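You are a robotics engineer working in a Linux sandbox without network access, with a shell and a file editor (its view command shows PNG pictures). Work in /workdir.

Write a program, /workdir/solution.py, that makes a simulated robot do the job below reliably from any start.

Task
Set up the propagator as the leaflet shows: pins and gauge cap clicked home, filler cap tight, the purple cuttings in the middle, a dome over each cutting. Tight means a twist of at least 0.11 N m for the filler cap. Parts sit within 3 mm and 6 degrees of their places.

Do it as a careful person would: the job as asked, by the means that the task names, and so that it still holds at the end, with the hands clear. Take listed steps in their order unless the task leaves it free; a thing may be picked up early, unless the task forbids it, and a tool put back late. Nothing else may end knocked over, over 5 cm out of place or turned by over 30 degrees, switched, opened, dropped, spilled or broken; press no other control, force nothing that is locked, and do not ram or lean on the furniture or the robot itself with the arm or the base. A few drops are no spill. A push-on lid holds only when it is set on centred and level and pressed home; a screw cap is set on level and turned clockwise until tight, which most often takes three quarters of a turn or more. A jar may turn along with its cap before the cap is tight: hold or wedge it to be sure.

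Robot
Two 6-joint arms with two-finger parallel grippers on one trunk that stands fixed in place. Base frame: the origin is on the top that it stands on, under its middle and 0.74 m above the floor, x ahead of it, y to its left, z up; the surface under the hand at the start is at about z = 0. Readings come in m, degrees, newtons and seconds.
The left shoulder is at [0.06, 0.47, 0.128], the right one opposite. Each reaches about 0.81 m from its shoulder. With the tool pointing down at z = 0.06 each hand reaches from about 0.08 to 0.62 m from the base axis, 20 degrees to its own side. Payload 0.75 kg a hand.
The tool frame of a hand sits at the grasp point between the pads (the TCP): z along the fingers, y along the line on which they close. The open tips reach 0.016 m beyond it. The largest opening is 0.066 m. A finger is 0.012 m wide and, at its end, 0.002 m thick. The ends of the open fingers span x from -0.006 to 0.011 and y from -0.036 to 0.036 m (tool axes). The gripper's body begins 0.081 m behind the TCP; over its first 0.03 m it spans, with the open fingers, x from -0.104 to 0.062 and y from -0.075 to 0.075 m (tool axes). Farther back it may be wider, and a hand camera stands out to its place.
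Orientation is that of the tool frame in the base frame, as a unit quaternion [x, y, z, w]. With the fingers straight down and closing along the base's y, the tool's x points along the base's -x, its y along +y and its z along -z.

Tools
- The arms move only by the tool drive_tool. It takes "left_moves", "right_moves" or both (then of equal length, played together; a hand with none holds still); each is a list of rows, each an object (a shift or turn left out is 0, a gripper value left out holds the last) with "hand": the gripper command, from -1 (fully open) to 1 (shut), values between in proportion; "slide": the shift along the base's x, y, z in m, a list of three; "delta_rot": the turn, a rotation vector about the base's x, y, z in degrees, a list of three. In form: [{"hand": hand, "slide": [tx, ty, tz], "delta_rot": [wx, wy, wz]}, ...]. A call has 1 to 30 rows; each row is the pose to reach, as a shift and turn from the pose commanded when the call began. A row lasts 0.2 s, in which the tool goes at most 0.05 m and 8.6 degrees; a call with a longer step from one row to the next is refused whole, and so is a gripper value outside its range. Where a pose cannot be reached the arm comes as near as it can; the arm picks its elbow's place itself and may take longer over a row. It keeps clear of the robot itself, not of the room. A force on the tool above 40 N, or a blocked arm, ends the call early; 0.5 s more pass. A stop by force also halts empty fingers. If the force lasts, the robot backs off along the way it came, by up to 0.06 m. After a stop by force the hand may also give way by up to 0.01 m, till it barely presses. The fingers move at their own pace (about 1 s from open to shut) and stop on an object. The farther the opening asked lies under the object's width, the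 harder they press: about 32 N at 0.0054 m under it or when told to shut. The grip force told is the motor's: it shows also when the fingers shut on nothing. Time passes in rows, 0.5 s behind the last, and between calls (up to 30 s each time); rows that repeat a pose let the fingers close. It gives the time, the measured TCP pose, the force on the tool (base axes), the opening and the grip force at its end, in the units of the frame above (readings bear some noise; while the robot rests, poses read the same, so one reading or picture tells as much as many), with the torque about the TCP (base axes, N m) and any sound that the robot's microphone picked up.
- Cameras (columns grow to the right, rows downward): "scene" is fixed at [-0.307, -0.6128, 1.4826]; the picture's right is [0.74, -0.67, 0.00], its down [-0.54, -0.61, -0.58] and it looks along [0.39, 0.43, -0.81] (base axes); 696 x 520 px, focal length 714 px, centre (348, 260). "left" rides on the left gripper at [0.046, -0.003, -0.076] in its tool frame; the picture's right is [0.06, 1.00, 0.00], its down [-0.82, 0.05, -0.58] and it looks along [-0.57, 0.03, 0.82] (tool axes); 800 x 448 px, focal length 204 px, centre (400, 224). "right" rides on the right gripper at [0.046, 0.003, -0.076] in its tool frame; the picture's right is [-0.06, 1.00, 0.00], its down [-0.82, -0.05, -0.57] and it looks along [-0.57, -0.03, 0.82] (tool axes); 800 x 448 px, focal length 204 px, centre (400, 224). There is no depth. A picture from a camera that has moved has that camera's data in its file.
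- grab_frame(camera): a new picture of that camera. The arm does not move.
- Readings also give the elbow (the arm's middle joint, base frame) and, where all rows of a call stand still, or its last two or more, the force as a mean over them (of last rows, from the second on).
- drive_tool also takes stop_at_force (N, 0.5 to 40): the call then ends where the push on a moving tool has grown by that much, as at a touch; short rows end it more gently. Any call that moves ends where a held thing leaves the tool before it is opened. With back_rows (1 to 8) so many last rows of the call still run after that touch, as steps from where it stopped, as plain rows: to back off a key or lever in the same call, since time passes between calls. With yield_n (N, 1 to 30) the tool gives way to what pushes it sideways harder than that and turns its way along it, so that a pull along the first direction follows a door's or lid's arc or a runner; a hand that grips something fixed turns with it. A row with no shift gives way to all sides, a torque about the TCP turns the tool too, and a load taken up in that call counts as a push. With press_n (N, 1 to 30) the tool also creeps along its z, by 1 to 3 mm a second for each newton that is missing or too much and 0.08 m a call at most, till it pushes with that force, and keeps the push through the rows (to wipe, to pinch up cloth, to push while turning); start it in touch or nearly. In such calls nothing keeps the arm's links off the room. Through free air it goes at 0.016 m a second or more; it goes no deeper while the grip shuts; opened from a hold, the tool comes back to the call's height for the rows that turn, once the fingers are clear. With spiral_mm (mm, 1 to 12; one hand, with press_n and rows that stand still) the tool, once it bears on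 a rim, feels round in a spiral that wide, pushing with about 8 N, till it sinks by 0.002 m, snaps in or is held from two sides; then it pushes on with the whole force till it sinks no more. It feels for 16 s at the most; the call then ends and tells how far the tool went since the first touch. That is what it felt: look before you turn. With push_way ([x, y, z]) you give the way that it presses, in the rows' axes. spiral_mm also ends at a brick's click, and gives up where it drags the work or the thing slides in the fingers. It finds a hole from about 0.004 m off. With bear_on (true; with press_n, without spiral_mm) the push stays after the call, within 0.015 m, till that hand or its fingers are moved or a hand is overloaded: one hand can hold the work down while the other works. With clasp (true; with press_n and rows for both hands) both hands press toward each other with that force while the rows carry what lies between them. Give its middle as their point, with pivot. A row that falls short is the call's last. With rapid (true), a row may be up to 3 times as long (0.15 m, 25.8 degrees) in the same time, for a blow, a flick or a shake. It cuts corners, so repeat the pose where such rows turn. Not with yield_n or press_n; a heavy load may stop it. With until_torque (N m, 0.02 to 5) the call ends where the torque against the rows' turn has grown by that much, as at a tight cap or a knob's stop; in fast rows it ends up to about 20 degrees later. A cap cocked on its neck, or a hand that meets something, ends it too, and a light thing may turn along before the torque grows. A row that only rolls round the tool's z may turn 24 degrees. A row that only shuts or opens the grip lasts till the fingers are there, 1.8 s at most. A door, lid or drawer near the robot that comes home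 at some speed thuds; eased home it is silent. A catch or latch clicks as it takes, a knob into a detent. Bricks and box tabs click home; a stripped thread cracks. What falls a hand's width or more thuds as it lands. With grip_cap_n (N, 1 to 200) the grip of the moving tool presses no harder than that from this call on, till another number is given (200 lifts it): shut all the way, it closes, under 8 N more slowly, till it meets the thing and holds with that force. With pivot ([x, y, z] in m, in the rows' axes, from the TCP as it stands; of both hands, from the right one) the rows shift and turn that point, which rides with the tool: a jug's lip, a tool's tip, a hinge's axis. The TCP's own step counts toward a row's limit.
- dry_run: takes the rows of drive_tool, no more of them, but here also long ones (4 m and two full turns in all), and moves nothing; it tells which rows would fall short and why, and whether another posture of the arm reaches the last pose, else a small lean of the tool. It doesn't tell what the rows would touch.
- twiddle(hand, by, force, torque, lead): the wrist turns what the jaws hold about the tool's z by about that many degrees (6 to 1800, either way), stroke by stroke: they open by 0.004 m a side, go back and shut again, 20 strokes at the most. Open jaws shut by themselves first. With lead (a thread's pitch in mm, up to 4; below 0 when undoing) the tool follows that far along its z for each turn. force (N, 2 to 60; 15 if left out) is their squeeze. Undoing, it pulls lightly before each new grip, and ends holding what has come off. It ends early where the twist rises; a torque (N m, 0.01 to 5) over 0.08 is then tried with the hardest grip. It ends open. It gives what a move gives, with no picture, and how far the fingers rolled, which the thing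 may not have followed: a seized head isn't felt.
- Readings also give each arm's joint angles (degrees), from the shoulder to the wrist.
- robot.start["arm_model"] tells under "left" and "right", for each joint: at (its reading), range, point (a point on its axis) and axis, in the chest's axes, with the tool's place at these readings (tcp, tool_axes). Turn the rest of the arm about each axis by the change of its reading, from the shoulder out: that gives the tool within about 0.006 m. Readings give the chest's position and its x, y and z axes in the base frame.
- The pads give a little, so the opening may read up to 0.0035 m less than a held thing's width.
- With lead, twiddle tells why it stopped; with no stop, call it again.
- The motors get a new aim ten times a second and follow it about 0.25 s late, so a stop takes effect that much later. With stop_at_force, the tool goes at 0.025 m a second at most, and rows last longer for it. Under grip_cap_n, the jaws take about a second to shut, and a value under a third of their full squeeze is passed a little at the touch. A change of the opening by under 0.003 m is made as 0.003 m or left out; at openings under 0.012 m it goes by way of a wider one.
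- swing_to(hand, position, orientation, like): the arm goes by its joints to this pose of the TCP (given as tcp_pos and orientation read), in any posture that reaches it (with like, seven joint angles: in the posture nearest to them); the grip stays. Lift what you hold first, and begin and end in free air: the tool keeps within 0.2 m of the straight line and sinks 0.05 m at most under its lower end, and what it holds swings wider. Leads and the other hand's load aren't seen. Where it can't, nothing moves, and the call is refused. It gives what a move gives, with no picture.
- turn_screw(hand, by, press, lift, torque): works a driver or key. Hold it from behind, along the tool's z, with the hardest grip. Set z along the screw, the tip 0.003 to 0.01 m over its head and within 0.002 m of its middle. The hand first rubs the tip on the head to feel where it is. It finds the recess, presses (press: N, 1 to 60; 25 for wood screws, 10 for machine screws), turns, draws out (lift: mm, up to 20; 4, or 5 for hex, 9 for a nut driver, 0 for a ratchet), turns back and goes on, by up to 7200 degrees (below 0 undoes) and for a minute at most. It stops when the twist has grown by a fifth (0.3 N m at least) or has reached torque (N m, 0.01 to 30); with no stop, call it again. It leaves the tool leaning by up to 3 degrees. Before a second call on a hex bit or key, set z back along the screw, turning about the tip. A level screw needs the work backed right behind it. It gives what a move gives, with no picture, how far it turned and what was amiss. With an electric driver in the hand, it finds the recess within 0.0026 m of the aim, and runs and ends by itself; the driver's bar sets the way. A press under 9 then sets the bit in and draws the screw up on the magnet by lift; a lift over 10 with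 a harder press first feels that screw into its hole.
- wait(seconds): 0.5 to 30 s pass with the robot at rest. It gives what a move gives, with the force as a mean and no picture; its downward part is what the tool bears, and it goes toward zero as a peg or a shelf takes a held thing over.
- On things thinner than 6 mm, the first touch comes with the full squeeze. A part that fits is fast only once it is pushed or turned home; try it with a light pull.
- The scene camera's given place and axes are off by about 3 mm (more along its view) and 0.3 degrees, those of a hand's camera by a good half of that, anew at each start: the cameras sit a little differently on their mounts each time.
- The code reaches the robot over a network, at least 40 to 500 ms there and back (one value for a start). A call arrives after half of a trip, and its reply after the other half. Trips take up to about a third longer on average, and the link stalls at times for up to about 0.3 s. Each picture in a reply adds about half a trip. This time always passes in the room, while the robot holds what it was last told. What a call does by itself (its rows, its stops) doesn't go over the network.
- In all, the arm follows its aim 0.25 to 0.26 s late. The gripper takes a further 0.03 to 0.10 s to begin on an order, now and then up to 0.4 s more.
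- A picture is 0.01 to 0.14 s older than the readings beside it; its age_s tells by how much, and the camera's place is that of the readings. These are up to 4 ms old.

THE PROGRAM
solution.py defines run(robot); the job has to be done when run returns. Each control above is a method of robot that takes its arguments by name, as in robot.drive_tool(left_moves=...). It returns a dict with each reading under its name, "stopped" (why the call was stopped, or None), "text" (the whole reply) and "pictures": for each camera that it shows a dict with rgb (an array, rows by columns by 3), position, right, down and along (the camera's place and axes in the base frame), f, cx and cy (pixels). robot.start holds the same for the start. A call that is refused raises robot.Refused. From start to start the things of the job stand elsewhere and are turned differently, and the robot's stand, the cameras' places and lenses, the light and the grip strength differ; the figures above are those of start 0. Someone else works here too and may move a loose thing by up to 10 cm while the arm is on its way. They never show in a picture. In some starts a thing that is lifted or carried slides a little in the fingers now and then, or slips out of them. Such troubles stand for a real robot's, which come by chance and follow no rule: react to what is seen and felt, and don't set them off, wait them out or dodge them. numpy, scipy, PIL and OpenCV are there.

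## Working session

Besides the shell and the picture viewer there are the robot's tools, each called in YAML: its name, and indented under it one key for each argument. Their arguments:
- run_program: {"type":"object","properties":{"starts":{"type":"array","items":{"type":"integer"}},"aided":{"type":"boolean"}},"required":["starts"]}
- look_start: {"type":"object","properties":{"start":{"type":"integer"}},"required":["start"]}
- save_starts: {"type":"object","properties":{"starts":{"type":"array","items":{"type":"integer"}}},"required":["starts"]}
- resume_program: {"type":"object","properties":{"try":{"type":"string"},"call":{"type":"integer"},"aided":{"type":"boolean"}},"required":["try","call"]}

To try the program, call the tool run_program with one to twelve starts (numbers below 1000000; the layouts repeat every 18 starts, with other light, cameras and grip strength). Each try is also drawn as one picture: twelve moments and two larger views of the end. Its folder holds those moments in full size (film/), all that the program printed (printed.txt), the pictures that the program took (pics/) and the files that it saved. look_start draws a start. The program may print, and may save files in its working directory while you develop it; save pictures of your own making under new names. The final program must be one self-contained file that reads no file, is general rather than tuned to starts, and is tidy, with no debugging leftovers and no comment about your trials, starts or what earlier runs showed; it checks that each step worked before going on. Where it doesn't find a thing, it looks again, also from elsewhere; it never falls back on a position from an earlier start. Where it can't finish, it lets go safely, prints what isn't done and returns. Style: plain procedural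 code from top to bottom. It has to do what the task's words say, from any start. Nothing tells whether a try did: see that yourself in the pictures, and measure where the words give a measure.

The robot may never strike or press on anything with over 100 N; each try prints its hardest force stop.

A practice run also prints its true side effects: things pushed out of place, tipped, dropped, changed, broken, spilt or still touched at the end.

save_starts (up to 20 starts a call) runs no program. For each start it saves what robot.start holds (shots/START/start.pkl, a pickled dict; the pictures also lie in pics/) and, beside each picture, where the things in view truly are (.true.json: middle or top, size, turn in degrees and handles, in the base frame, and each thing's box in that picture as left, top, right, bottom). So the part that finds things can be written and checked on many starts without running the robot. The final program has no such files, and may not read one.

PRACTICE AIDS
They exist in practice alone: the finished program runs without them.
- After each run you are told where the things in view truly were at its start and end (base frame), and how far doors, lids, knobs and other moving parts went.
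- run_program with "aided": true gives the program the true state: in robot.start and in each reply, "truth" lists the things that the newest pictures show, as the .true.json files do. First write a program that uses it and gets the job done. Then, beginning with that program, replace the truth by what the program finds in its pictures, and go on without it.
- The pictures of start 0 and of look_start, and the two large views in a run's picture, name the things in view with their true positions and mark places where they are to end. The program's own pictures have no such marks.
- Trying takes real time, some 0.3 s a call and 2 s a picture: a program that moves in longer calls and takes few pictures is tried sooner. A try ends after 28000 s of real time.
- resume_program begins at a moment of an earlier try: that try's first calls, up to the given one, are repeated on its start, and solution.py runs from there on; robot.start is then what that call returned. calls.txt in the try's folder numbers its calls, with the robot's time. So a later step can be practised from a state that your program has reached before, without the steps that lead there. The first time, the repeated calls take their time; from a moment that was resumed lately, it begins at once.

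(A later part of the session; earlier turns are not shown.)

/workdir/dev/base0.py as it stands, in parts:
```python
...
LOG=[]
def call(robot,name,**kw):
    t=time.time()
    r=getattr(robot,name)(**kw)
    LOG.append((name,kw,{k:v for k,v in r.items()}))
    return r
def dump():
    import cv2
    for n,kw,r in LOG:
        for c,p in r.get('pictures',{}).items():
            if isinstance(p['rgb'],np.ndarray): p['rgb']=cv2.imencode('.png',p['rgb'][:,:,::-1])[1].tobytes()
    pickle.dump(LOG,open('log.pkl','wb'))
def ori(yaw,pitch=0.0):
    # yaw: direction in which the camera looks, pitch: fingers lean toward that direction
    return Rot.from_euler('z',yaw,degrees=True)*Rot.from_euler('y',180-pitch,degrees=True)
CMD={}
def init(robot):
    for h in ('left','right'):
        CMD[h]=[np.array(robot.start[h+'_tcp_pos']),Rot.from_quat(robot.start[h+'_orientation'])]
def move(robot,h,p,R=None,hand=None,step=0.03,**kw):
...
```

```bash
cd /workdir; ls runs/002_start0 runs/002_start0/*/ | head -80; cut -c1-400 runs/002_start0/printed.txt | head -90; cat runs/002_start0/calls.txt | cut -c1-200
```

```text
runs/002_start0:
calls.txt
film
film.png
log.pkl
pics
printed.txt
solution.py

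runs/002_start0/film/:
00_0s.png
01_0s.png
02_5s.png
03_5s.png
04_10s.png
05_10s.png
06_16s.png
07_16s.png
08_17s.png
09_17s.png
10_17s.png
11_17s.png

runs/002_start0/pics/:
000_left.json
000_left.png
000_right.json
000_right.png
000_scene.json
000_scene.png
005_left.json
005_left.png
007_left.json
007_left.png
010_left.json
010_left.png
012_left.json
012_left.png
015_left.json
015_left.png
016_scene.json
016_scene.png
move right [ 0.35 -0.35  0.28] err mm [ 6.5 -0.2  2.6] deg [ 0.8  0.8 -0.1] F [10.8, 4.4, 4.7] None []
time: 3.1
left_tcp_pos: [0.3335, 0.2967, 0.2708]
left_orientation: [0.0, 1.0, 0.002, -0.003]
left_wrist_force: [-0.6, 0.2, -1.5]
left_torque: [0.11, 0.03, 0.06]
left_width: 0.0659
left_grip_force: 0.0
left_joint angles: [32.3, -6.0, 0.0, 88.7, 0.1, 97.8, 32.2]
left_elbow: [0.0837, 0.4548, 0.4331]
right_tcp_pos: [0.3565, -0.3502, 0.2826]
right_orientation: [0.0, 1.0, 0.001, -0.01]
right_wrist_force: [10.8, 4.4, 4.7]
right_torque: [0.03, -0.35, -0.04]
right_width: 0.0659
right_grip_force: 0.1
right_joint angles: [21.7, -6.1, 0.0, 86.5, 0.5, 100.6, 21.8]
right_elbow: [0.086, -0.46, 0.4329]
right joints allow a turn about the tool's z of: [150.0, -190.0]
chest position: [0.0001, 0.0, 0.128]
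chest axes: [[1.0, 0.0, 0.0], [0.0, 1.0, 0.0], [0.0, 0.0, 1.0]]
[{'name': 'propagator trough', 'centre': [0.347, 0.169, 0.03], 'size': [0.356, 0.062, 0.06], 'yaw': -81.0, 'tilt': 0, 'foot_top_z': [0.0, 0.06]}, {'name': 'propagator deck', 'centre': [0.232, 0.192, 0.013], 'size': [0.356, 0.058, 0.026], 'yaw': -93.0, 'tilt': 0, 'foot_top_z': [0.0, 0.027]}, {'name': 'wick pot', 'centre': [0.104, -0.061, 0.02], 'size': [0.049, 0.049, 0.04], 'yaw': 175.0, 'tilt': 0,
move left [0.42 0.2  0.25] err mm [-2.3  3.1  0.1] deg [ 0.2  0.1 -0.2] F [-7.1, 8.4, -3.9] None []
time: 5.1
left_tcp_pos: [0.4177, 0.2031, 0.2501]
left_orientation: [0.002, 0.985, 0.001, 0.173]
left_wrist_force: [-7.1, 8.4, -3.9]
left_torque: [0.2, 0.36, 0.07]
left_width: 0.0659
left_grip_force: 0.2
left_joint angles: [42.7, 6.8, 0.0, 79.5, -13.6, 79.1, 43.2]
left_elbow: [0.1299, 0.406, 0.419]
right_tcp_pos: [0.3562, -0.3504, 0.2825]
right_orientation: [0.0, 1.0, 0.001, -0.01]
right_wrist_force: [9.5, 5.4, 4.2]
right_torque: [0.04, -0.27, -0.04]
right_width: 0.0659
right_grip_force: 0.0
right_joint angles: [21.7, -6.1, 0.0, 86.6, 0.5, 100.6, 21.8]
right_elbow: [0.085, -0.46, 0.433]
left joints allow a turn about the tool's z of: [210.0, -130.0]
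chest position: [0.0001, 0.0, 0.128]
chest axes: [[1.0, 0.0, 0.0], [0.0, 1.0, 0.0], [0.0, 0.0, 1.0]]
move left [0.52 0.28 0.22] err mm [-2.9  1.4 -2. ] deg [ 0.1  0.4 -0.1] F [-8.3, 2.7, -1.5] None []
move left [0.52 0.12 0.22] err mm [-1.8  5.1 -3.9] deg [ 0.4  0.3 -0.3] F [-17.0, 16.8, -11.1] None []
move left [0.5  0.12 0.15] err mm [ -1.6   2.1 -23.1] deg [1.8 1.6 0. ] F [16.8, -15.1, 1.8] None []
move left [0.5  0.2  0.15] err mm [ -3.5  -0.3 -20.3] deg [ 1.3  1.5 -0.1] F [14.0, -11.3, 2.2] None []
move left [0.5  0.28 0.15] err mm [ -0.9  -1.  -15.4] deg [ 0.9  1.6 -0.2] F [13.3, -8.6, 1.1] None []
taken
{'stopped': None, 'text': 'left hand would fall short: row 1 (row 1: the arm is stretched; short by 0.115 m and 0.0 degrees; no clear posture reaches the last pose from here)', 'left hand would fall short': 'row 1 (row 1: the arm is stretched; short by 0.115 m and 0.0 degrees; no clear posture reaches the last pose from here)', 'truth': [{'name': 'propagator trough', 'centre': [0.347, 0.169, 0.03]
1 3.1 s drive_tool
2 5.1 s drive_tool
3 7.1 s drive_tool
4 7.4 s grab_frame
5 9.8 s drive_tool
6 10.1 s grab_frame
7 11.8 s drive_tool
8 12.2 s grab_frame
9 13.9 s drive_tool
10 14.2 s grab_frame
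11 15.9 s drive_tool
12 16.2 s grab_frame
13 16.7 s grab_frame
14 17.1 s dry_run
```

View /workdir/runs/002_start0/film.png

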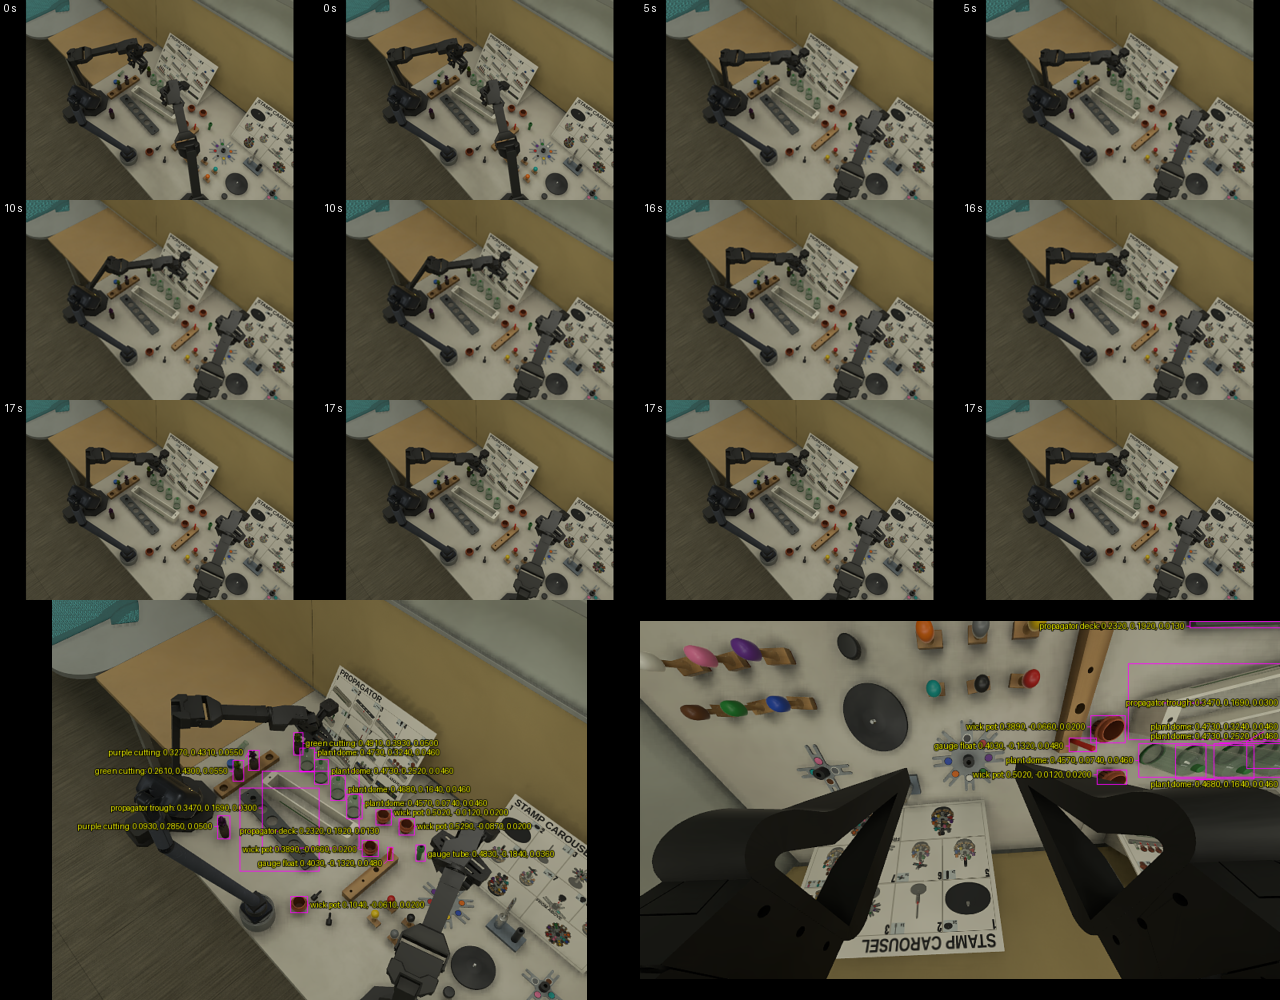

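```bash
cd /workdir; python3 -c "
import cv2, numpy as np
ims=[cv2.imread(f'runs/002_start0/pics/{n}_left.png')[::-1,::-1] for n in ['005','007','010','012','015']]
ims.append(ims[-1]*0)
m=np.vstack([np.hstack(ims[i:i+2]) for i in (0,2,4)])
cv2.imwrite('v/a.png',cv2.convertScaleAbs(m,alpha=1.5))
"
```

```text
(no output)
```

View /workdir/v/a.png

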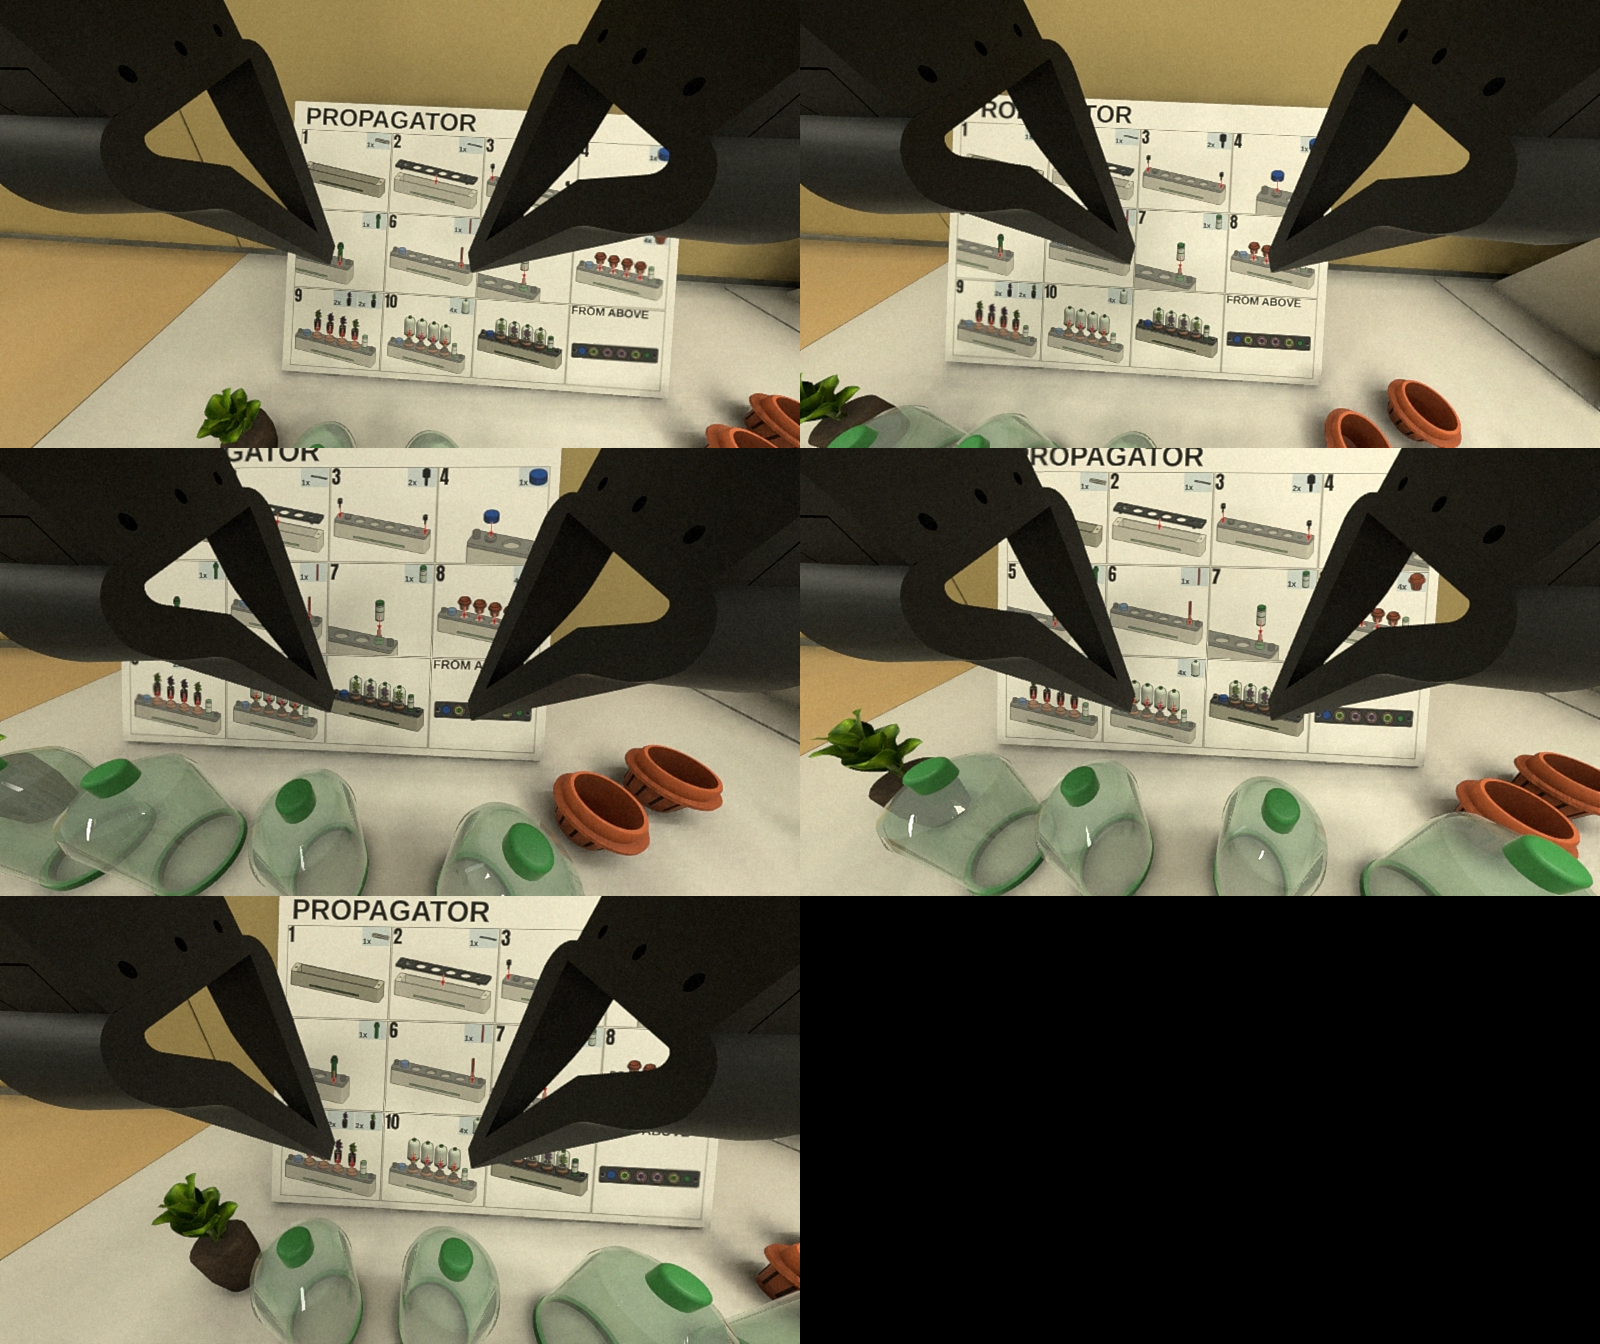

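```bash
cd /workdir; python3 -c "
import cv2, numpy as np
L=lambda n: cv2.imread(f'runs/002_start0/pics/{n}_left.png')[::-1,::-1]
a=L('015');b=L('012');c=L('010')
z=lambda im,x,y: cv2.resize(im[y:y+100,x:x+115],None,fx=4.5,fy=4.5,interpolation=cv2.INTER_CUBIC)
m=np.vstack([np.hstack([z(a,385,30),z(b,405,20),z(c,430,20)]),np.hstack([z(a,290,120),z(a,380,120),z(b,400,115)])])
cv2.imwrite('v/a.png',cv2.convertScaleAbs(m,alpha=1.5))
"
```

```text
(no output)
```

View /workdir/v/a.png

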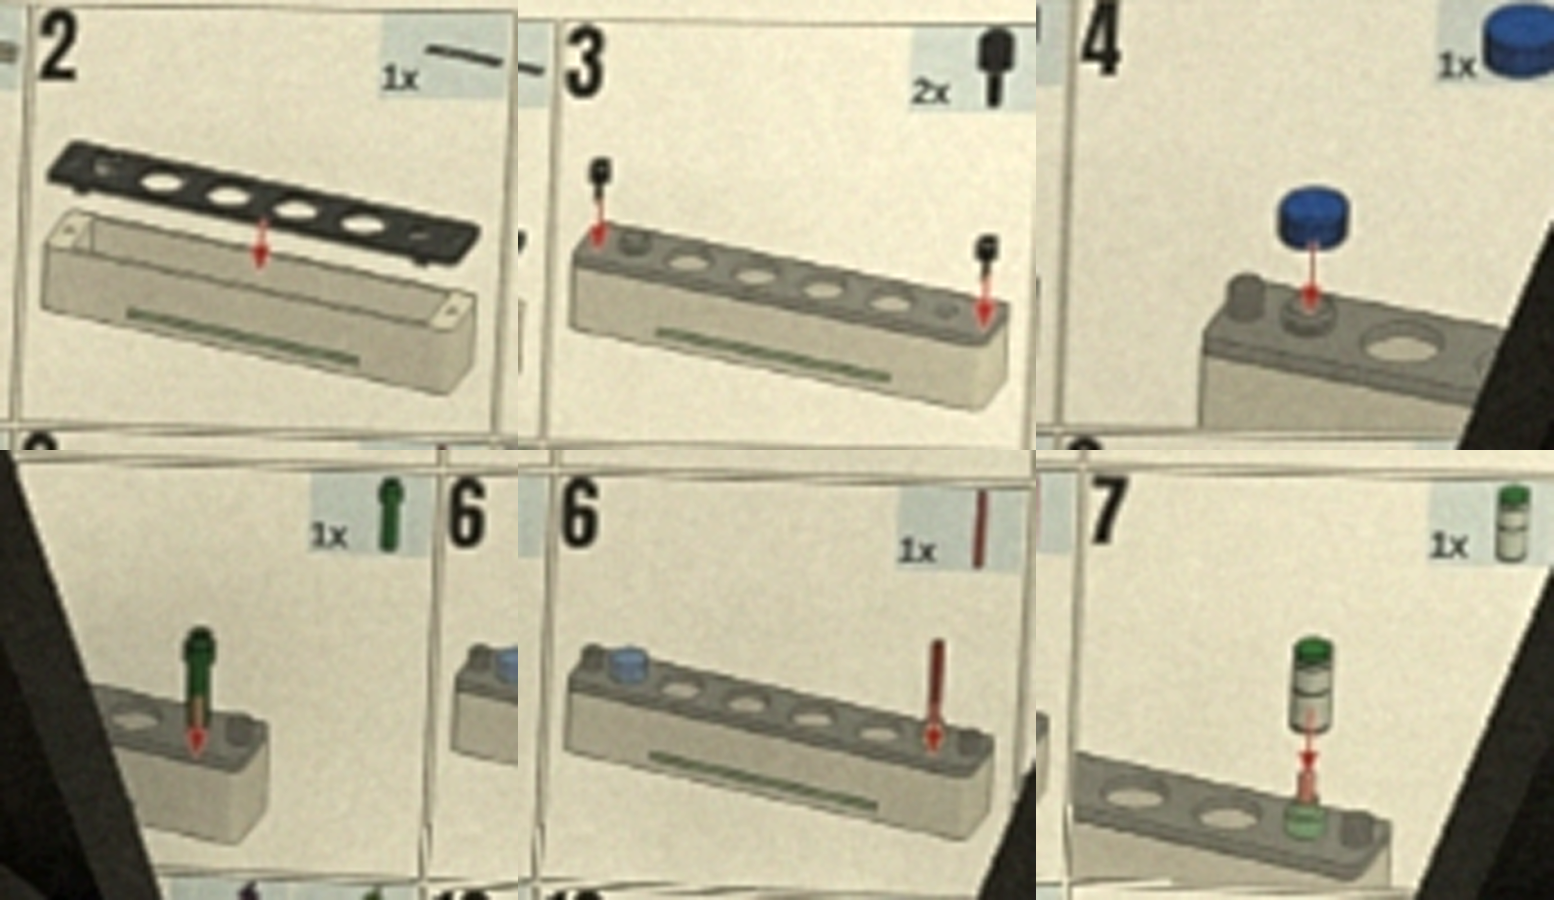

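```bash
cd /workdir
cat dev/base0.py > solution.py; cat >> solution.py <<'EOF'
def shot(robot,h,p,yaw,pitch,roll=0):
    R=ori(yaw,pitch)*Rot.from_euler('z',roll,degrees=True)
    try:
        p0,R0=CMD[h]
        d=call(robot,'dry_run',**{h+'_moves':[dict(slide=list(map(float,np.array(p)-p0)),delta_rot=list(map(float,(R*R0.inv()).as_rotvec(degrees=True))))]})
        if 'short' in d['text']:
            print('skip',p,yaw,pitch,d['text']); return
        move(robot,h,p,R,step=0.04)
        call(robot,'grab_frame',camera=h)
    except robot.Refused as e: print('refused',e)
def run(robot):
    init(robot)
    LOG.append(('start',{},dict(robot.start)))
    rng=np.random.default_rng(1)
    move(robot,'right',[0.3,-0.45,0.28])
    call(robot,'grab_frame',camera='scene')
    for x,ys in ((0.44,(0.45,0.33,0.2,0.08,-0.02)),(0.33,(-0.05,0.05,0.17,0.3,0.42)),(0.22,(0.3,0.18,0.05,-0.05))):
        for y in ys:
            for k in range(3):
                shot(robot,'left',[x+rng.uniform(-.02,.02),y+rng.uniform(-.02,.02),rng.uniform(0.16,0.26)],rng.uniform(-80,40)-(y>0.35)*20,rng.uniform(-20,20))
    move(robot,'left',[0.3,0.45,0.28],ori(0))
    call(robot,'grab_frame',camera='scene')
    for x,ys in ((0.44,(-0.22,-0.1,0.02)),(0.33,(0.05,-0.07,-0.2)),(0.2,(-0.15,-0.03))):
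        for y in ys:
            for k in range(3):
                shot(robot,'right',[x+rng.uniform(-.02,.02),y+rng.uniform(-.02,.02),rng.uniform(0.15,0.26)],rng.uniform(-10,110),rng.uniform(-20,20))
    dump()
EOF
```

```text
(no output)
```

run_program:
  starts: [0,3]
  aided: true

```text
start 0: the program ran to its end; ended at 157 s after 164 calls; force stops 0; side effects: none; picture: runs/003_start0/film.png
truly, at the start (base frame, m): propagator trough middle [0.347, 0.169, 0.03], turned -81.0 degrees; propagator deck middle [0.232, 0.192, 0.013], turned -93.0 degrees; wick pot middle [0.104, -0.061, 0.02], turned 175.0 degrees; green cutting middle [0.261, 0.43, 0.055], turned 91.0 degrees; plant dome middle [0.473, 0.252, 0.046], turned 100.0 degrees; wick pot middle [0.529, -0.087, 0.02], turned -14.0 degrees; purple cutting middle [0.093, 0.285, 0.05], turned 18.0 degrees; plant dome middle [0.473, 0.324, 0.046], turned 101.0 degrees; wick pot middle [0.389, -0.066, 0.02], turned 69.0 degrees; purple cutting middle [0.327, 0.431, 0.055], turned -109.0 degrees; plant dome middle [0.468, 0.164, 0.046], turned 0.0 degrees; wick pot middle [0.502, -0.012, 0.02], turned 94.0 degrees; green cutting middle [0.491, 0.393, 0.05], turned -45.0 degrees; plant dome middle [0.457, 0.074, 0.046], turned -59.0 degrees; gauge tube middle [0.483, -0.184, 0.036], turned 71.0 degrees; gauge float middle [0.403, -0.132, 0.048], turned 90.0 degrees
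truly, at the end (base frame, m): propagator trough middle [0.347, 0.169, 0.03], turned -81.0 degrees; propagator deck middle [0.232, 0.192, 0.013], turned -93.0 degrees; wick pot middle [0.104, -0.061, 0.02], turned 175.0 degrees; green cutting middle [0.261, 0.43, 0.055], turned 91.0 degrees; plant dome middle [0.473, 0.252, 0.046], turned 100.0 degrees; wick pot middle [0.529, -0.087, 0.02], turned -14.0 degrees; purple cutting middle [0.093, 0.285, 0.05], turned 18.0 degrees; plant dome middle [0.473, 0.324, 0.046], turned 101.0 degrees; wick pot middle [0.389, -0.066, 0.02], turned 69.0 degrees; purple cutting middle [0.327, 0.431, 0.055], turned -109.0 degrees; plant dome middle [0.468, 0.164, 0.046], turned 0.0 degrees; wick pot middle [0.502, -0.012, 0.02], turned 94.0 degrees; green cutting middle [0.491, 0.393, 0.05], turned -45.0 degrees; plant dome middle [0.457, 0.074, 0.046], turned -59.0 degrees; gauge tube middle [0.483, -0.184, 0.036], turned 71.0 degrees; gauge float middle [0.403, -0.132, 0.048], turned 90.0 degrees
skip [0.32542631378630205, 0.030793365818797477, 0.15900437967849662] 15.97442959988647 -3.4139935543500535 right hand would fall short: row 1 (row 1: the arm is stretched; short by 0.015 m and 8.0 degrees; no clear posture reaches the last pose from here; it does with the tool turned by [29.0, 8.0, -1.0] degrees about the base axes)
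skip [0.32852960145149523, 0.06538086126472452, 0.18483242863914146] -7.424334846737035 13.048933870846604 right hand would fall short: row 1 (row 1: the arm is stretched; short by 0.028 m and 16.0 degrees; no clear posture reaches the last pose from here; it does with the tool turned by [29.0, -4.0, 7.0] degrees about the base axes)
skip [0.3124738774149429, 0.033719679706489133, 0.2559499888413709] 80.40385017540301 -6.485831888829798 right hand would fall short: row 1 (row 1: the arm is stretched; short by 0.095 m and 18.0 degrees; no clear posture reaches the last pose from here)
move right [ 0.3153 -0.0745  0.1873] err mm [  2.8  -3.1 -10.1] deg [-1.1  2.5 -0.3] F [9.6, 13.5, 1.0] None []
move right [ 0.3133 -0.0529  0.2185] err mm [-1.1 -1.8  4.4] deg [ 0.5 -0.2 -0.1] F [-13.6, -18.3, -10.3] None []
skip [0.3286373296465706, -0.08631644137243535, 0.21949274114230344] 63.96605493138924 -18.716746055273852 right hand would fall short: row 1 (row 1: joint 5 at its end (1 is at the shoulder); short by 0.019 m and 32.0 degrees; no clear posture reaches the last pose from here; it does with the tool turned by [28.0, 9.0, -7.0] degrees about the base axes)
move right [ 0.3423 -0.1885  0.2507] err mm [ 2.1  1.3 -3.2] deg [-0.6  2.5  0. ] F [11.3, 10.4, 6.4] None []
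move right [ 0.3165 -0.219   0.1572] err mm [-1.1 -0.4 -2.1] deg [-1.1  2.9  0.1] F [10.0, 8.4, 3.0] None []
move right [ 0.3479 -0.206   0.2331] err mm [-0.6 -2.9  6.2] deg [ 0.7 -0.4  0.1] F [-8.5, -6.4, -5.6] None []
move right [ 0.1911 -0.148   0.2113] err mm [ 0.5 -1.1 -0.2] deg [-0.5  1.7 -0.6] F [6.1, 12.0, 4.2] None []
move right [ 0.203  -0.1313  0.2004] err mm [-1.8 -4.4  7.8] deg [ 0.1  1.5 -0.9] F [-3.9, -13.0, -5.5] None []
move right [ 0.1954 -0.1476  0.2182] err mm [-0.   0.4 -0.4] deg [-0.5  0.5  0.2] F [5.1, 11.4, 4.7] None []
move right [ 0.2179 -0.024   0.2143] err mm [-3.4 -5.1  4.6] deg [ 0.6 -0.7 -0.3] F [-8.6, -15.9, -7.9] None []
move right [ 0.1885 -0.0445  0.2582] err mm [ 2.8 -1.  -6.6] deg [-1.3  0.   0.1] F [7.6, 17.6, 8.6] None []
move right [ 0.1823 -0.0244  0.1551] err mm [ 0.8 -2.5 10.6] deg [ 0.7 -0.9 -0.5] F [-0.1, 1.8, 4.7] None []

start 3: the program ran to its end; ended at 152 s after 164 calls; force stops 0; side effects: none; picture: runs/003_start3/film.png
truly, at the start (base frame, m): propagator trough middle [0.329, 0.196, 0.03], turned -87.0 degrees; propagator deck middle [0.207, 0.195, 0.013], turned -92.0 degrees; wick pot middle [0.431, 0.107, 0.02], turned -37.0 degrees; green cutting middle [0.321, 0.443, 0.055], turned 87.0 degrees; plant dome middle [0.418, 0.329, 0.046], turned -70.0 degrees; wick pot middle [0.164, -0.04, 0.02], turned -133.0 degrees; purple cutting middle [0.183, 0.446, 0.05], turned 136.0 degrees; plant dome middle [0.447, 0.213, 0.046], turned -177.0 degrees; wick pot middle [0.457, -0.203, 0.02], turned 40.0 degrees; purple cutting middle [0.387, 0.44, 0.055], turned -113.0 degrees; plant dome middle [0.527, -0.117, 0.046], turned -99.0 degrees; wick pot middle [0.332, -0.051, 0.02],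 turned -32.0 degrees; green cutting middle [0.453, 0.437, 0.055], turned -33.0 degrees; plant dome middle [0.476, -0.018, 0.046], turned -96.0 degrees; gauge tube middle [0.379, -0.202, 0.036], turned 8.0 degrees; gauge float middle [0.403, -0.132, 0.048], turned 90.0 degrees
truly, at the end (base frame, m): propagator trough middle [0.329, 0.196, 0.03], turned -87.0 degrees; propagator deck middle [0.207, 0.195, 0.013], turned -92.0 degrees; wick pot middle [0.431, 0.107, 0.02], turned -37.0 degrees; green cutting middle [0.321, 0.443, 0.055], turned 87.0 degrees; plant dome middle [0.418, 0.329, 0.046], turned -70.0 degrees; wick pot middle [0.164, -0.04, 0.02], turned -133.0 degrees; purple cutting middle [0.183, 0.446, 0.05], turned 136.0 degrees; plant dome middle [0.447, 0.213, 0.046], turned -177.0 degrees; wick pot middle [0.457, -0.203, 0.02], turned 40.0 degrees; purple cutting middle [0.387, 0.44, 0.055], turned -113.0 degrees; plant dome middle [0.527, -0.117, 0.046], turned -99.0 degrees; wick pot middle [0.332, -0.051, 0.02], turned -32.0 degrees; green cutting middle [0.453, 0.437, 0.055], turned -33.0 degrees; plant dome middle [0.476, -0.018, 0.046], turned -96.0 degrees; gauge tube middle [0.379, -0.202, 0.036], turned 8.0 degrees; gauge float middle [0.403, -0.132, 0.048], turned 90.0 degrees
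e)
skip [0.32542631378630205, 0.030793365818797477, 0.15900437967849662] 15.97442959988647 -3.4139935543500535 right hand would fall short: row 1 (row 1: the arm is stretched; short by 0.016 m and 8.0 degrees; no clear posture reaches the last pose from here; it does with the tool turned by [29.0, 9.0, -1.0] degrees about the base axes)
skip [0.32852960145149523, 0.06538086126472452, 0.18483242863914146] -7.424334846737035 13.048933870846604 right hand would fall short: row 1 (row 1: the arm is stretched; short by 0.029 m and 16.0 degrees; no clear posture reaches the last pose from here; it does with the tool turned by [29.0, -3.0, 7.0] degrees about the base axes)
skip [0.3124738774149429, 0.033719679706489133, 0.2559499888413709] 80.40385017540301 -6.485831888829798 right hand would fall short: row 1 (row 1: the arm is stretched; short by 0.082 m and 15.0 degrees; no clear posture reaches the last pose from here)
move right [ 0.3153 -0.0745  0.1873] err mm [  2.1  -1.5 -14.4] deg [-0.5  1.1  1.6] F [10.3, 13.5, 1.6] None []
move right [ 0.3133 -0.0529  0.2185] err mm [-1.8 -2.2 -0.7] deg [-0.4 -0.5  2.1] F [-13.6, -19.4, -8.7] None []
skip [0.3286373296465706, -0.08631644137243535, 0.21949274114230344] 63.96605493138924 -18.716746055273852 right hand would fall short: row 1 (row 1: joint 5 at its end (1 is at the shoulder); short by 0.01 m and 18.0 degrees; no clear posture reaches the last pose from here; it does with the tool turned by [14.0, -6.0, 0.0] degrees about the base axes)
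move right [ 0.3423 -0.1885  0.2507] err mm [ 1.5  0.  -9.9] deg [-1.1  0.7  1.5] F [9.8, 11.0, 6.0] None []
move right [ 0.3165 -0.219   0.1572] err mm [-0.3 -3.9 -7.4] deg [-0.3  1.5  1.5] F [9.4, 8.2, 1.7] None []
move right [ 0.3479 -0.206   0.2331] err mm [-2.  -3.9  0.7] deg [-0.5 -0.6  2. ] F [-11.5, -7.2, -6.6] None []
move right [ 0.1911 -0.148   0.2113] err mm [ 1.1 -2.2 -8.6] deg [-1.6  0.2  1.1] F [6.0, 11.2, 4.2] None []
move right [ 0.203  -0.1313  0.2004] err mm [-0.2 -5.1  0.9] deg [0.7 0.6 1.1] F [-3.2, -11.8, -5.3] None []
move right [ 0.1954 -0.1476  0.2182] err mm [-0.2 -1.7 -6.9] deg [-1.9 -0.2  1.8] F [4.9, 12.5, 4.6] None []
move right [ 0.2179 -0.024   0.2143] err mm [-2.8 -5.  -0.2] deg [-0.7 -0.8  1.6] F [-7.9, -15.6, -7.3] None []
move right [ 0.1885 -0.0445  0.2582] err mm [  2.4   2.  -14. ] deg [-2.4  0.4  1.6] F [7.0, 18.2, 7.3] None []
move right [ 0.1823 -0.0244  0.1551] err mm [-1.8 -3.3  4. ] deg [-0.6 -1.1  1.5] F [1.1, 1.6, 5.8] None []
```

```bash
cd /workdir; ls runs; cut -c1-200 runs/*3_start0/printed.txt | head -80
```

```text
002_start0
003_start0
003_start3
move right [ 0.3  -0.45  0.28] err mm [ 2.8 -2.2  5.5] deg [ 1.3  0.5 -0.1] F [9.2, 0.8, 4.9] None []
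move left [0.4405 0.468  0.1744] err mm [-4.6 -2.8  1.9] deg [-0.2  0.3 -0. ] F [-13.6, 0.2, -4.9] None []
move left [0.4369 0.4631 0.2009] err mm [-0.3  1.2  0.4] deg [-0.8  0.6  0.5] F [-9.0, 2.0, -2.3] None []
move left [0.4501 0.4515 0.193 ] err mm [ 1.8 -0.  -8.9] deg [-0.1  1.8 -0.3] F [16.0, -1.5, 4.7] None []
move left [0.4381 0.3154 0.2003] err mm [-0.9  3.1  0.5] deg [-0.7  0.6  0.4] F [-15.1, 6.1, -7.3] None []
move left [0.45   0.3212 0.2085] err mm [ 1.3 -0.1 -9.8] deg [ 1.   1.2 -0.1] F [15.5, -7.7, 5.1] None []
move left [0.449  0.3316 0.1877] err mm [-3.6  0.6 -0.2] deg [-0.6  0.6  0.2] F [-12.6, 1.2, -5.5] None []
move left [0.4406 0.1846 0.2223] err mm [-1.5  1.  -0. ] deg [ 0.1  0.  -0.1] F [-14.9, 12.0, -8.7] None []
skip [0.45669190819163613, 0.18158371506656812, 0.21285892632600217] -24.87969405375155 -17.506016834004974 left hand would fall short: row 1 (row 1: joint 5 at its end (1 is at the shoulder); short b
move left [0.4457 0.2141 0.2193] err mm [  1.   -1.2 -12.7] deg [ 0.7  2.  -0.3] F [15.2, -9.8, 5.7] None []
move left [0.4404 0.0804 0.2353] err mm [-2.7  3.9 -3.5] deg [-0.1  0.5  0.3] F [-17.3, 17.4, -11.0] None []
skip [0.4473314762401303, 0.09148387766219204, 0.17916162590201354] 16.2836993361436 -12.347042957711988 left hand would fall short: row 1 (row 1: the arm is stretched; short by 0.02 m and 30.0 degree
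skip [0.4232621046945405, 0.09420907897148281, 0.24612834961776686] 25.184451569989662 -1.1236112256483892 left hand would fall short: row 1 (row 1: the arm is stretched; short by 0.004 m and 16.0 deg
skip [0.43096193554454876, -0.039716326855873355, 0.2245720895574948] 6.389126021043168 13.422768660010966 left hand would fall short: row 1 (row 1: the arm is stretched; short by 0.077 m and 42.0 deg
skip [0.43127511309458166, -0.03139127331348106, 0.2239331380066588] 16.606579977401168 18.546834913798833 left hand would fall short: row 1 (row 1: the arm is stretched; short by 0.063 m and 44.0 deg
skip [0.4260209932168471, -0.020711504472026538, 0.24947158621961735] -29.273971166547526 3.580082483361924 left hand would fall short: row 1 (row 1: the arm is stretched; short by 0.077 m and 25.0 de
skip [0.31097962709973453, -0.04306160451388245, 0.25190886196338225] 19.219039546806528 15.42081066839787 left hand would fall short: row 1 (row 1: the arm is stretched; short by 0.07 m and 31.0 degr
skip [0.33641421522082093, -0.0601779093102729, 0.23685169988962546] -54.599030887098735 13.250993386578443 left hand would fall short: row 1 (row 1: the arm is stretched; short by 0.06 m and 3.0 degr
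skip [0.3125087169028308, -0.036980487464257764, 0.17645072664741013] -34.982360420402976 -7.330473337721429 left hand would fall short: row 1 (row 1: the arm is stretched; short by 0.08 m and 14.0 de
move left [0.3377 0.0371 0.1996] err mm [ 0.9  3.6 -1.1] deg [-0.1  0.9  0.5] F [-2.4, 6.0, -0.8] None []
move left [0.3268 0.0342 0.2233] err mm [  2.   -0.8 -18.4] deg [ 1.7  1.4 -0.2] F [12.1, -19.4, 7.3] None []
move left [0.3362 0.0472 0.2467] err mm [  0.3  -0.7 -13. ] deg [ 1.5  0.5 -0.2] F [-4.9, 10.1, -9.0] None []
move left [0.3237 0.1717 0.1796] err mm [ -0.1  -2.  -10.8] deg [ 1.8  0.7 -0.5] F [11.8, -12.1, 2.5] None []
move left [0.3203 0.1529 0.1858] err mm [  0.1   0.3 -12.6] deg [1.8 1.  0.3] F [6.8, -8.6, -0.2] None []
move left [0.3151 0.165  0.2021] err mm [ -0.4  -0.5 -10.6] deg [ 1.4  0.6 -0. ] F [-3.4, 2.3, -7.7] None []
move left [0.3335 0.3136 0.2326] err mm [ 1.4 -5.8 -4.9] deg [-0.2  0.8  0.2] F [11.3, -8.1, 4.2] None []
move left [0.3247 0.2844 0.1803] err mm [-0.3 -1.2  7.9] deg [-0.9 -0.1  0.4] F [2.9, 0.4, 6.2] None []
move left [0.3225 0.3031 0.2572] err mm [ 1.8  0.  -8.9] deg [ 1.2  1.  -0.5] F [1.3, 0.6, -8.6] None []
move left [0.3404 0.4239 0.2518] err mm [-1.4 -0.5  1.5] deg [-0.6 -0.1 -0. ] F [-9.4, 0.3, -9.5] None []
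move left [0.3131 0.4195 0.1813] err mm [ 0.9  0.9 -0.7] deg [-0.4  1.9  0.4] F [10.7, -1.8, 4.7] None []
move left [0.3414 0.4118 0.2369] err mm [-1.4  2.9  0.8] deg [-0.8 -0.1  0. ] F [-11.4, 3.6, -8.0] None []
move left [0.2386 0.2961 0.1895] err mm [ 2.2  1.5 -1.8] deg [ 0.9  0.4 -0. ] F [11.1, -5.0, 4.5] None []
move left [0.2293 0.2875 0.1992] err mm [-0.1  1.1  0.6] deg [0.1 0.8 0.3] F [7.5, -7.0, 5.3] None []
move left [0.2156 0.319  0.2225] err mm [-3.1  1.7  0.8] deg [ 0.1 -0.5 -0.5] F [-5.8, 5.1, -8.3] None []
move left [0.2124 0.1758 0.2541] err mm [-1.   6.1 -0.6] deg [0.3 0.5 0.3] F [-3.4, 8.2, -5.6] None []
move left [0.2303 0.1744 0.2242] err mm [-2.9  1.7 -0.2] deg [-0.1 -0.3 -0.5] F [-6.5, 9.9, -7.6] None []
move left [0.2202 0.1607 0.2094] err mm [ 0.9 -1.6 -5.6] deg [ 1.7  0.1 -0.4] F [6.8, -11.3, 5.2] None []
move left [0.2299 0.0477 0.1809] err mm [-1.8  1.8  0.4] deg [ 1.  -0.6  0.8] F [-7.4, 14.0, -5.8] None []
move left [0.2121 0.07   0.1862] err mm [ -0.1  -2.2 -11.1] deg [ 1.8 -0.1 -0.1] F [3.5, -10.7, -0.6] None []
move left [0.2322 0.0552 0.1963] err mm [-2.8  2.1 -0.1] deg [ 0.5 -0.5  0.3] F [-9.5, 15.4, -7.5] None []
skip [0.21787251806937807, -0.055125817205195764, 0.20770740056373496] -64.68551762047164 -11.099725362149101 left hand would fall short: row 1 (row 1: joint 5 at its end (1 is at the shoulder); short
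skip [0.22248206360398837, -0.054489235373761845, 0.23916562055903406] -7.38360928669826 14.450667391479762 left hand would fall short: row 1 (row 1: the arm is stretched; short by 0.011 m and 3.0 deg
move left [ 0.2293 -0.0459  0.1888] err mm [ 0.1  0.7 -3.5] deg [ 0.7 -0.4  0.1] F [-7.9, 18.9, -6.6] None []
move left [0.3  0.45 0.28] err mm [ 0.1 -0.8 -4. ] deg [-0.3  1.3  0.1] F [1.2, -1.1, -7.0] None []
move right [ 0.423  -0.2015  0.2094] err mm [-2.1 -1.8  5.9] deg [ 0.2  1.9 -0.4] F [-12.6, -9.5, -7.1] None []
move right [ 0.4445 -0.2386  0.1705] err mm [-0.8  0.1 -6.8] deg [-0.3  3.1  0.3] F [14.9, 9.2, 2.9] None []
move right [ 0.4263 -0.2019  0.167 ] err mm [-1.1 -4.8  4.8] deg [ 1.3  1.  -0.2] F [-13.1, -10.6, -5.6] None []
move right [ 0.4487 -0.1089  0.1648] err mm [-1.3 -1.7  3. ] deg [ 0.6 -0.3 -0.4] F [-10.1, -8.3, -2.3] None []
move right [ 0.4277 -0.0985  0.1996] err mm [  1.1  -0.5 -14. ] deg [-1.8  3.5  0.2] F [16.5, 12.9, 2.8] None []
skip [0.4518618444187372, -0.09313649464077187, 0.2429525400725181] 102.65021941758616 -19.09529084451989 right hand would fall short: row 1 (row 1: the arm is stretched; short by 0.03 m and 22.0 degr
skip [0.42472420908603437, 0.014410555387345725, 0.16029455383468597] 61.94293676639326 -9.585431106075655 right hand would fall short: row 1 (row 1: the arm is stretched; short by 0.068 m and 28.0 de
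skip [0.43057358916529304, 0.011533119545914624, 0.1607487223342829] 78.91333438857907 6.026897183986005 right hand would fall short: row 1 (row 1: the arm is stretched; short by 0.04 m and 9.0 degree
skip [0.4442603236256505, 0.0013618232911110188, 0.19724105591027652] 72.22443078798112 -13.746134003856545 right hand would fall short: row 1 (row 1: the arm is stretched; short by 0.069 m and 31.0 d
skip [0.32542631378630205, 0.030793365818797477, 0.15900437967849662] 15.97442959988647 -3.4139935543500535 right hand would fall short: row 1 (row 1: the arm is stretched; short by 0.015 m and 8.0 de
skip [0.32852960145149523, 0.06538086126472452, 0.18483242863914146] -7.424334846737035 13.048933870846604 right hand would fall short: row 1 (row 1: the arm is stretched; short by 0.028 m and 16.0 de
skip [0.3124738774149429, 0.033719679706489133, 0.2559499888413709] 80.40385017540301 -6.485831888829798 right hand would fall short: row 1 (row 1: the arm is stretched; short by 0.095 m and 18.0 degr
move right [ 0.3153 -0.0745  0.1873] err mm [  2.8  -3.1 -10.1] deg [-1.1  2.5 -0.3] F [9.6, 13.5, 1.0] None []
move right [ 0.3133 -0.0529  0.2185] err mm [-1.1 -1.8  4.4] deg [ 0.5 -0.2 -0.1] F [-13.6, -18.3, -10.3] None []
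skip [0.3286373296465706, -0.08631644137243535, 0.21949274114230344] 63.96605493138924 -18.716746055273852 right hand would fall short: row 1 (row 1: joint 5 at its end (1 is at the shoulder); short b
move right [ 0.3423 -0.1885  0.2507] err mm [ 2.1  1.3 -3.2] deg [-0.6  2.5  0. ] F [11.3, 10.4, 6.4] None []
move right [ 0.3165 -0.219   0.1572] err mm [-1.1 -0.4 -2.1] deg [-1.1  2.9  0.1] F [10.0, 8.4, 3.0] None []
move right [ 0.3479 -0.206   0.2331] err mm [-0.6 -2.9  6.2] deg [ 0.7 -0.4  0.1] F [-8.5, -6.4, -5.6] None []
move right [ 0.1911 -0.148   0.2113] err mm [ 0.5 -1.1 -0.2] deg [-0.5  1.7 -0.6] F [6.1, 12.0, 4.2] None []
move right [ 0.203  -0.1313  0.2004] err mm [-1.8 -4.4  7.8] deg [ 0.1  1.5 -0.9] F [-3.9, -13.0, -5.5] None []
move right [ 0.1954 -0.1476  0.2182] err mm [-0.   0.4 -0.4] deg [-0.5  0.5  0.2] F [5.1, 11.4, 4.7] None []
move right [ 0.2179 -0.024   0.2143] err mm [-3.4 -5.1  4.6] deg [ 0.6 -0.7 -0.3] F [-8.6, -15.9, -7.9] None []
move right [ 0.1885 -0.0445  0.2582] err mm [ 2.8 -1.  -6.6] deg [-1.3  0.   0.1] F [7.6, 17.6, 8.6] None []
move right [ 0.1823 -0.0244  0.1551] err mm [ 0.8 -2.5 10.6] deg [ 0.7 -0.9 -0.5] F [-0.1, 1.8, 4.7] None []
```

```bash
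cd /workdir; cat > dev/util.py <<'EOF'
import numpy as np, pickle, cv2, glob, json
from scipy.spatial.transform import Rotation as Rot
def load(run):
    L=pickle.load(open(run+'/log.pkl','rb'))
    out=[];last=None
    for n,kw,r in L:
        if 'left_tcp_pos' in r: last=r
        for c,p in r.get('pictures',{}).items():
            p=dict(p)
            if isinstance(p['rgb'],bytes): p['rgb']=cv2.imdecode(np.frombuffer(p['rgb'],np.uint8),1)[:,:,::-1].copy()
            p['cam']=c; p['state']=last; p['truth']=r.get('truth'); p['reply']=r
            out.append(p)
    return L,out
def sheet(ims,cols,path,gain=1.0,scale=1.0,rgb=True):
    ims=[cv2.resize(i,None,fx=scale,fy=scale,interpolation=cv2.INTER_AREA if scale<1 else cv2.INTER_CUBIC) if scale!=1 else i for i in ims]
    H=max(i.shape[0] for i in ims);W=max(i.shape[1] for i in ims)
    rows=(len(ims)+cols-1)//cols
    m=np.zeros((rows*H,cols*W,3),np.uint8)
    for k,i in enumerate(ims):
        if i.ndim==2: i=np.dstack([i]*3)
        m[k//cols*H:k//cols*H+i.shape[0],k%cols*W:k%cols*W+i.shape[1]]=i
    m=cv2.convertScaleAbs(m,alpha=gain)
    cv2.imwrite(path,m[:,:,::-1] if rgb else m)
EOF
cd dev; python3 -c "
from util import *
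L,P=load('../runs/003_start0')
print(len(P),P[5]['reply'].keys())
print(P[5]['truth'][:2])
sheet([P[i]['rgb'][::-1,::-1] for i in (5,8,15,22,29,36,42,48)],2,'../v/a.png',1.4)
"
```

```text
52 dict_keys(['stopped', 'text', 'taken', 'truth', 'pictures'])
[{'name': 'propagator trough', 'centre': [0.347, 0.169, 0.03], 'size': [0.356, 0.062, 0.06], 'yaw': -81.0, 'tilt': 0, 'foot_top_z': [0.0, 0.06]}, {'name': 'propagator deck', 'centre': [0.232, 0.192, 0.013], 'size': [0.356, 0.058, 0.026], 'yaw': -93.0, 'tilt': 0, 'foot_top_z': [0.0, 0.027]}]
```

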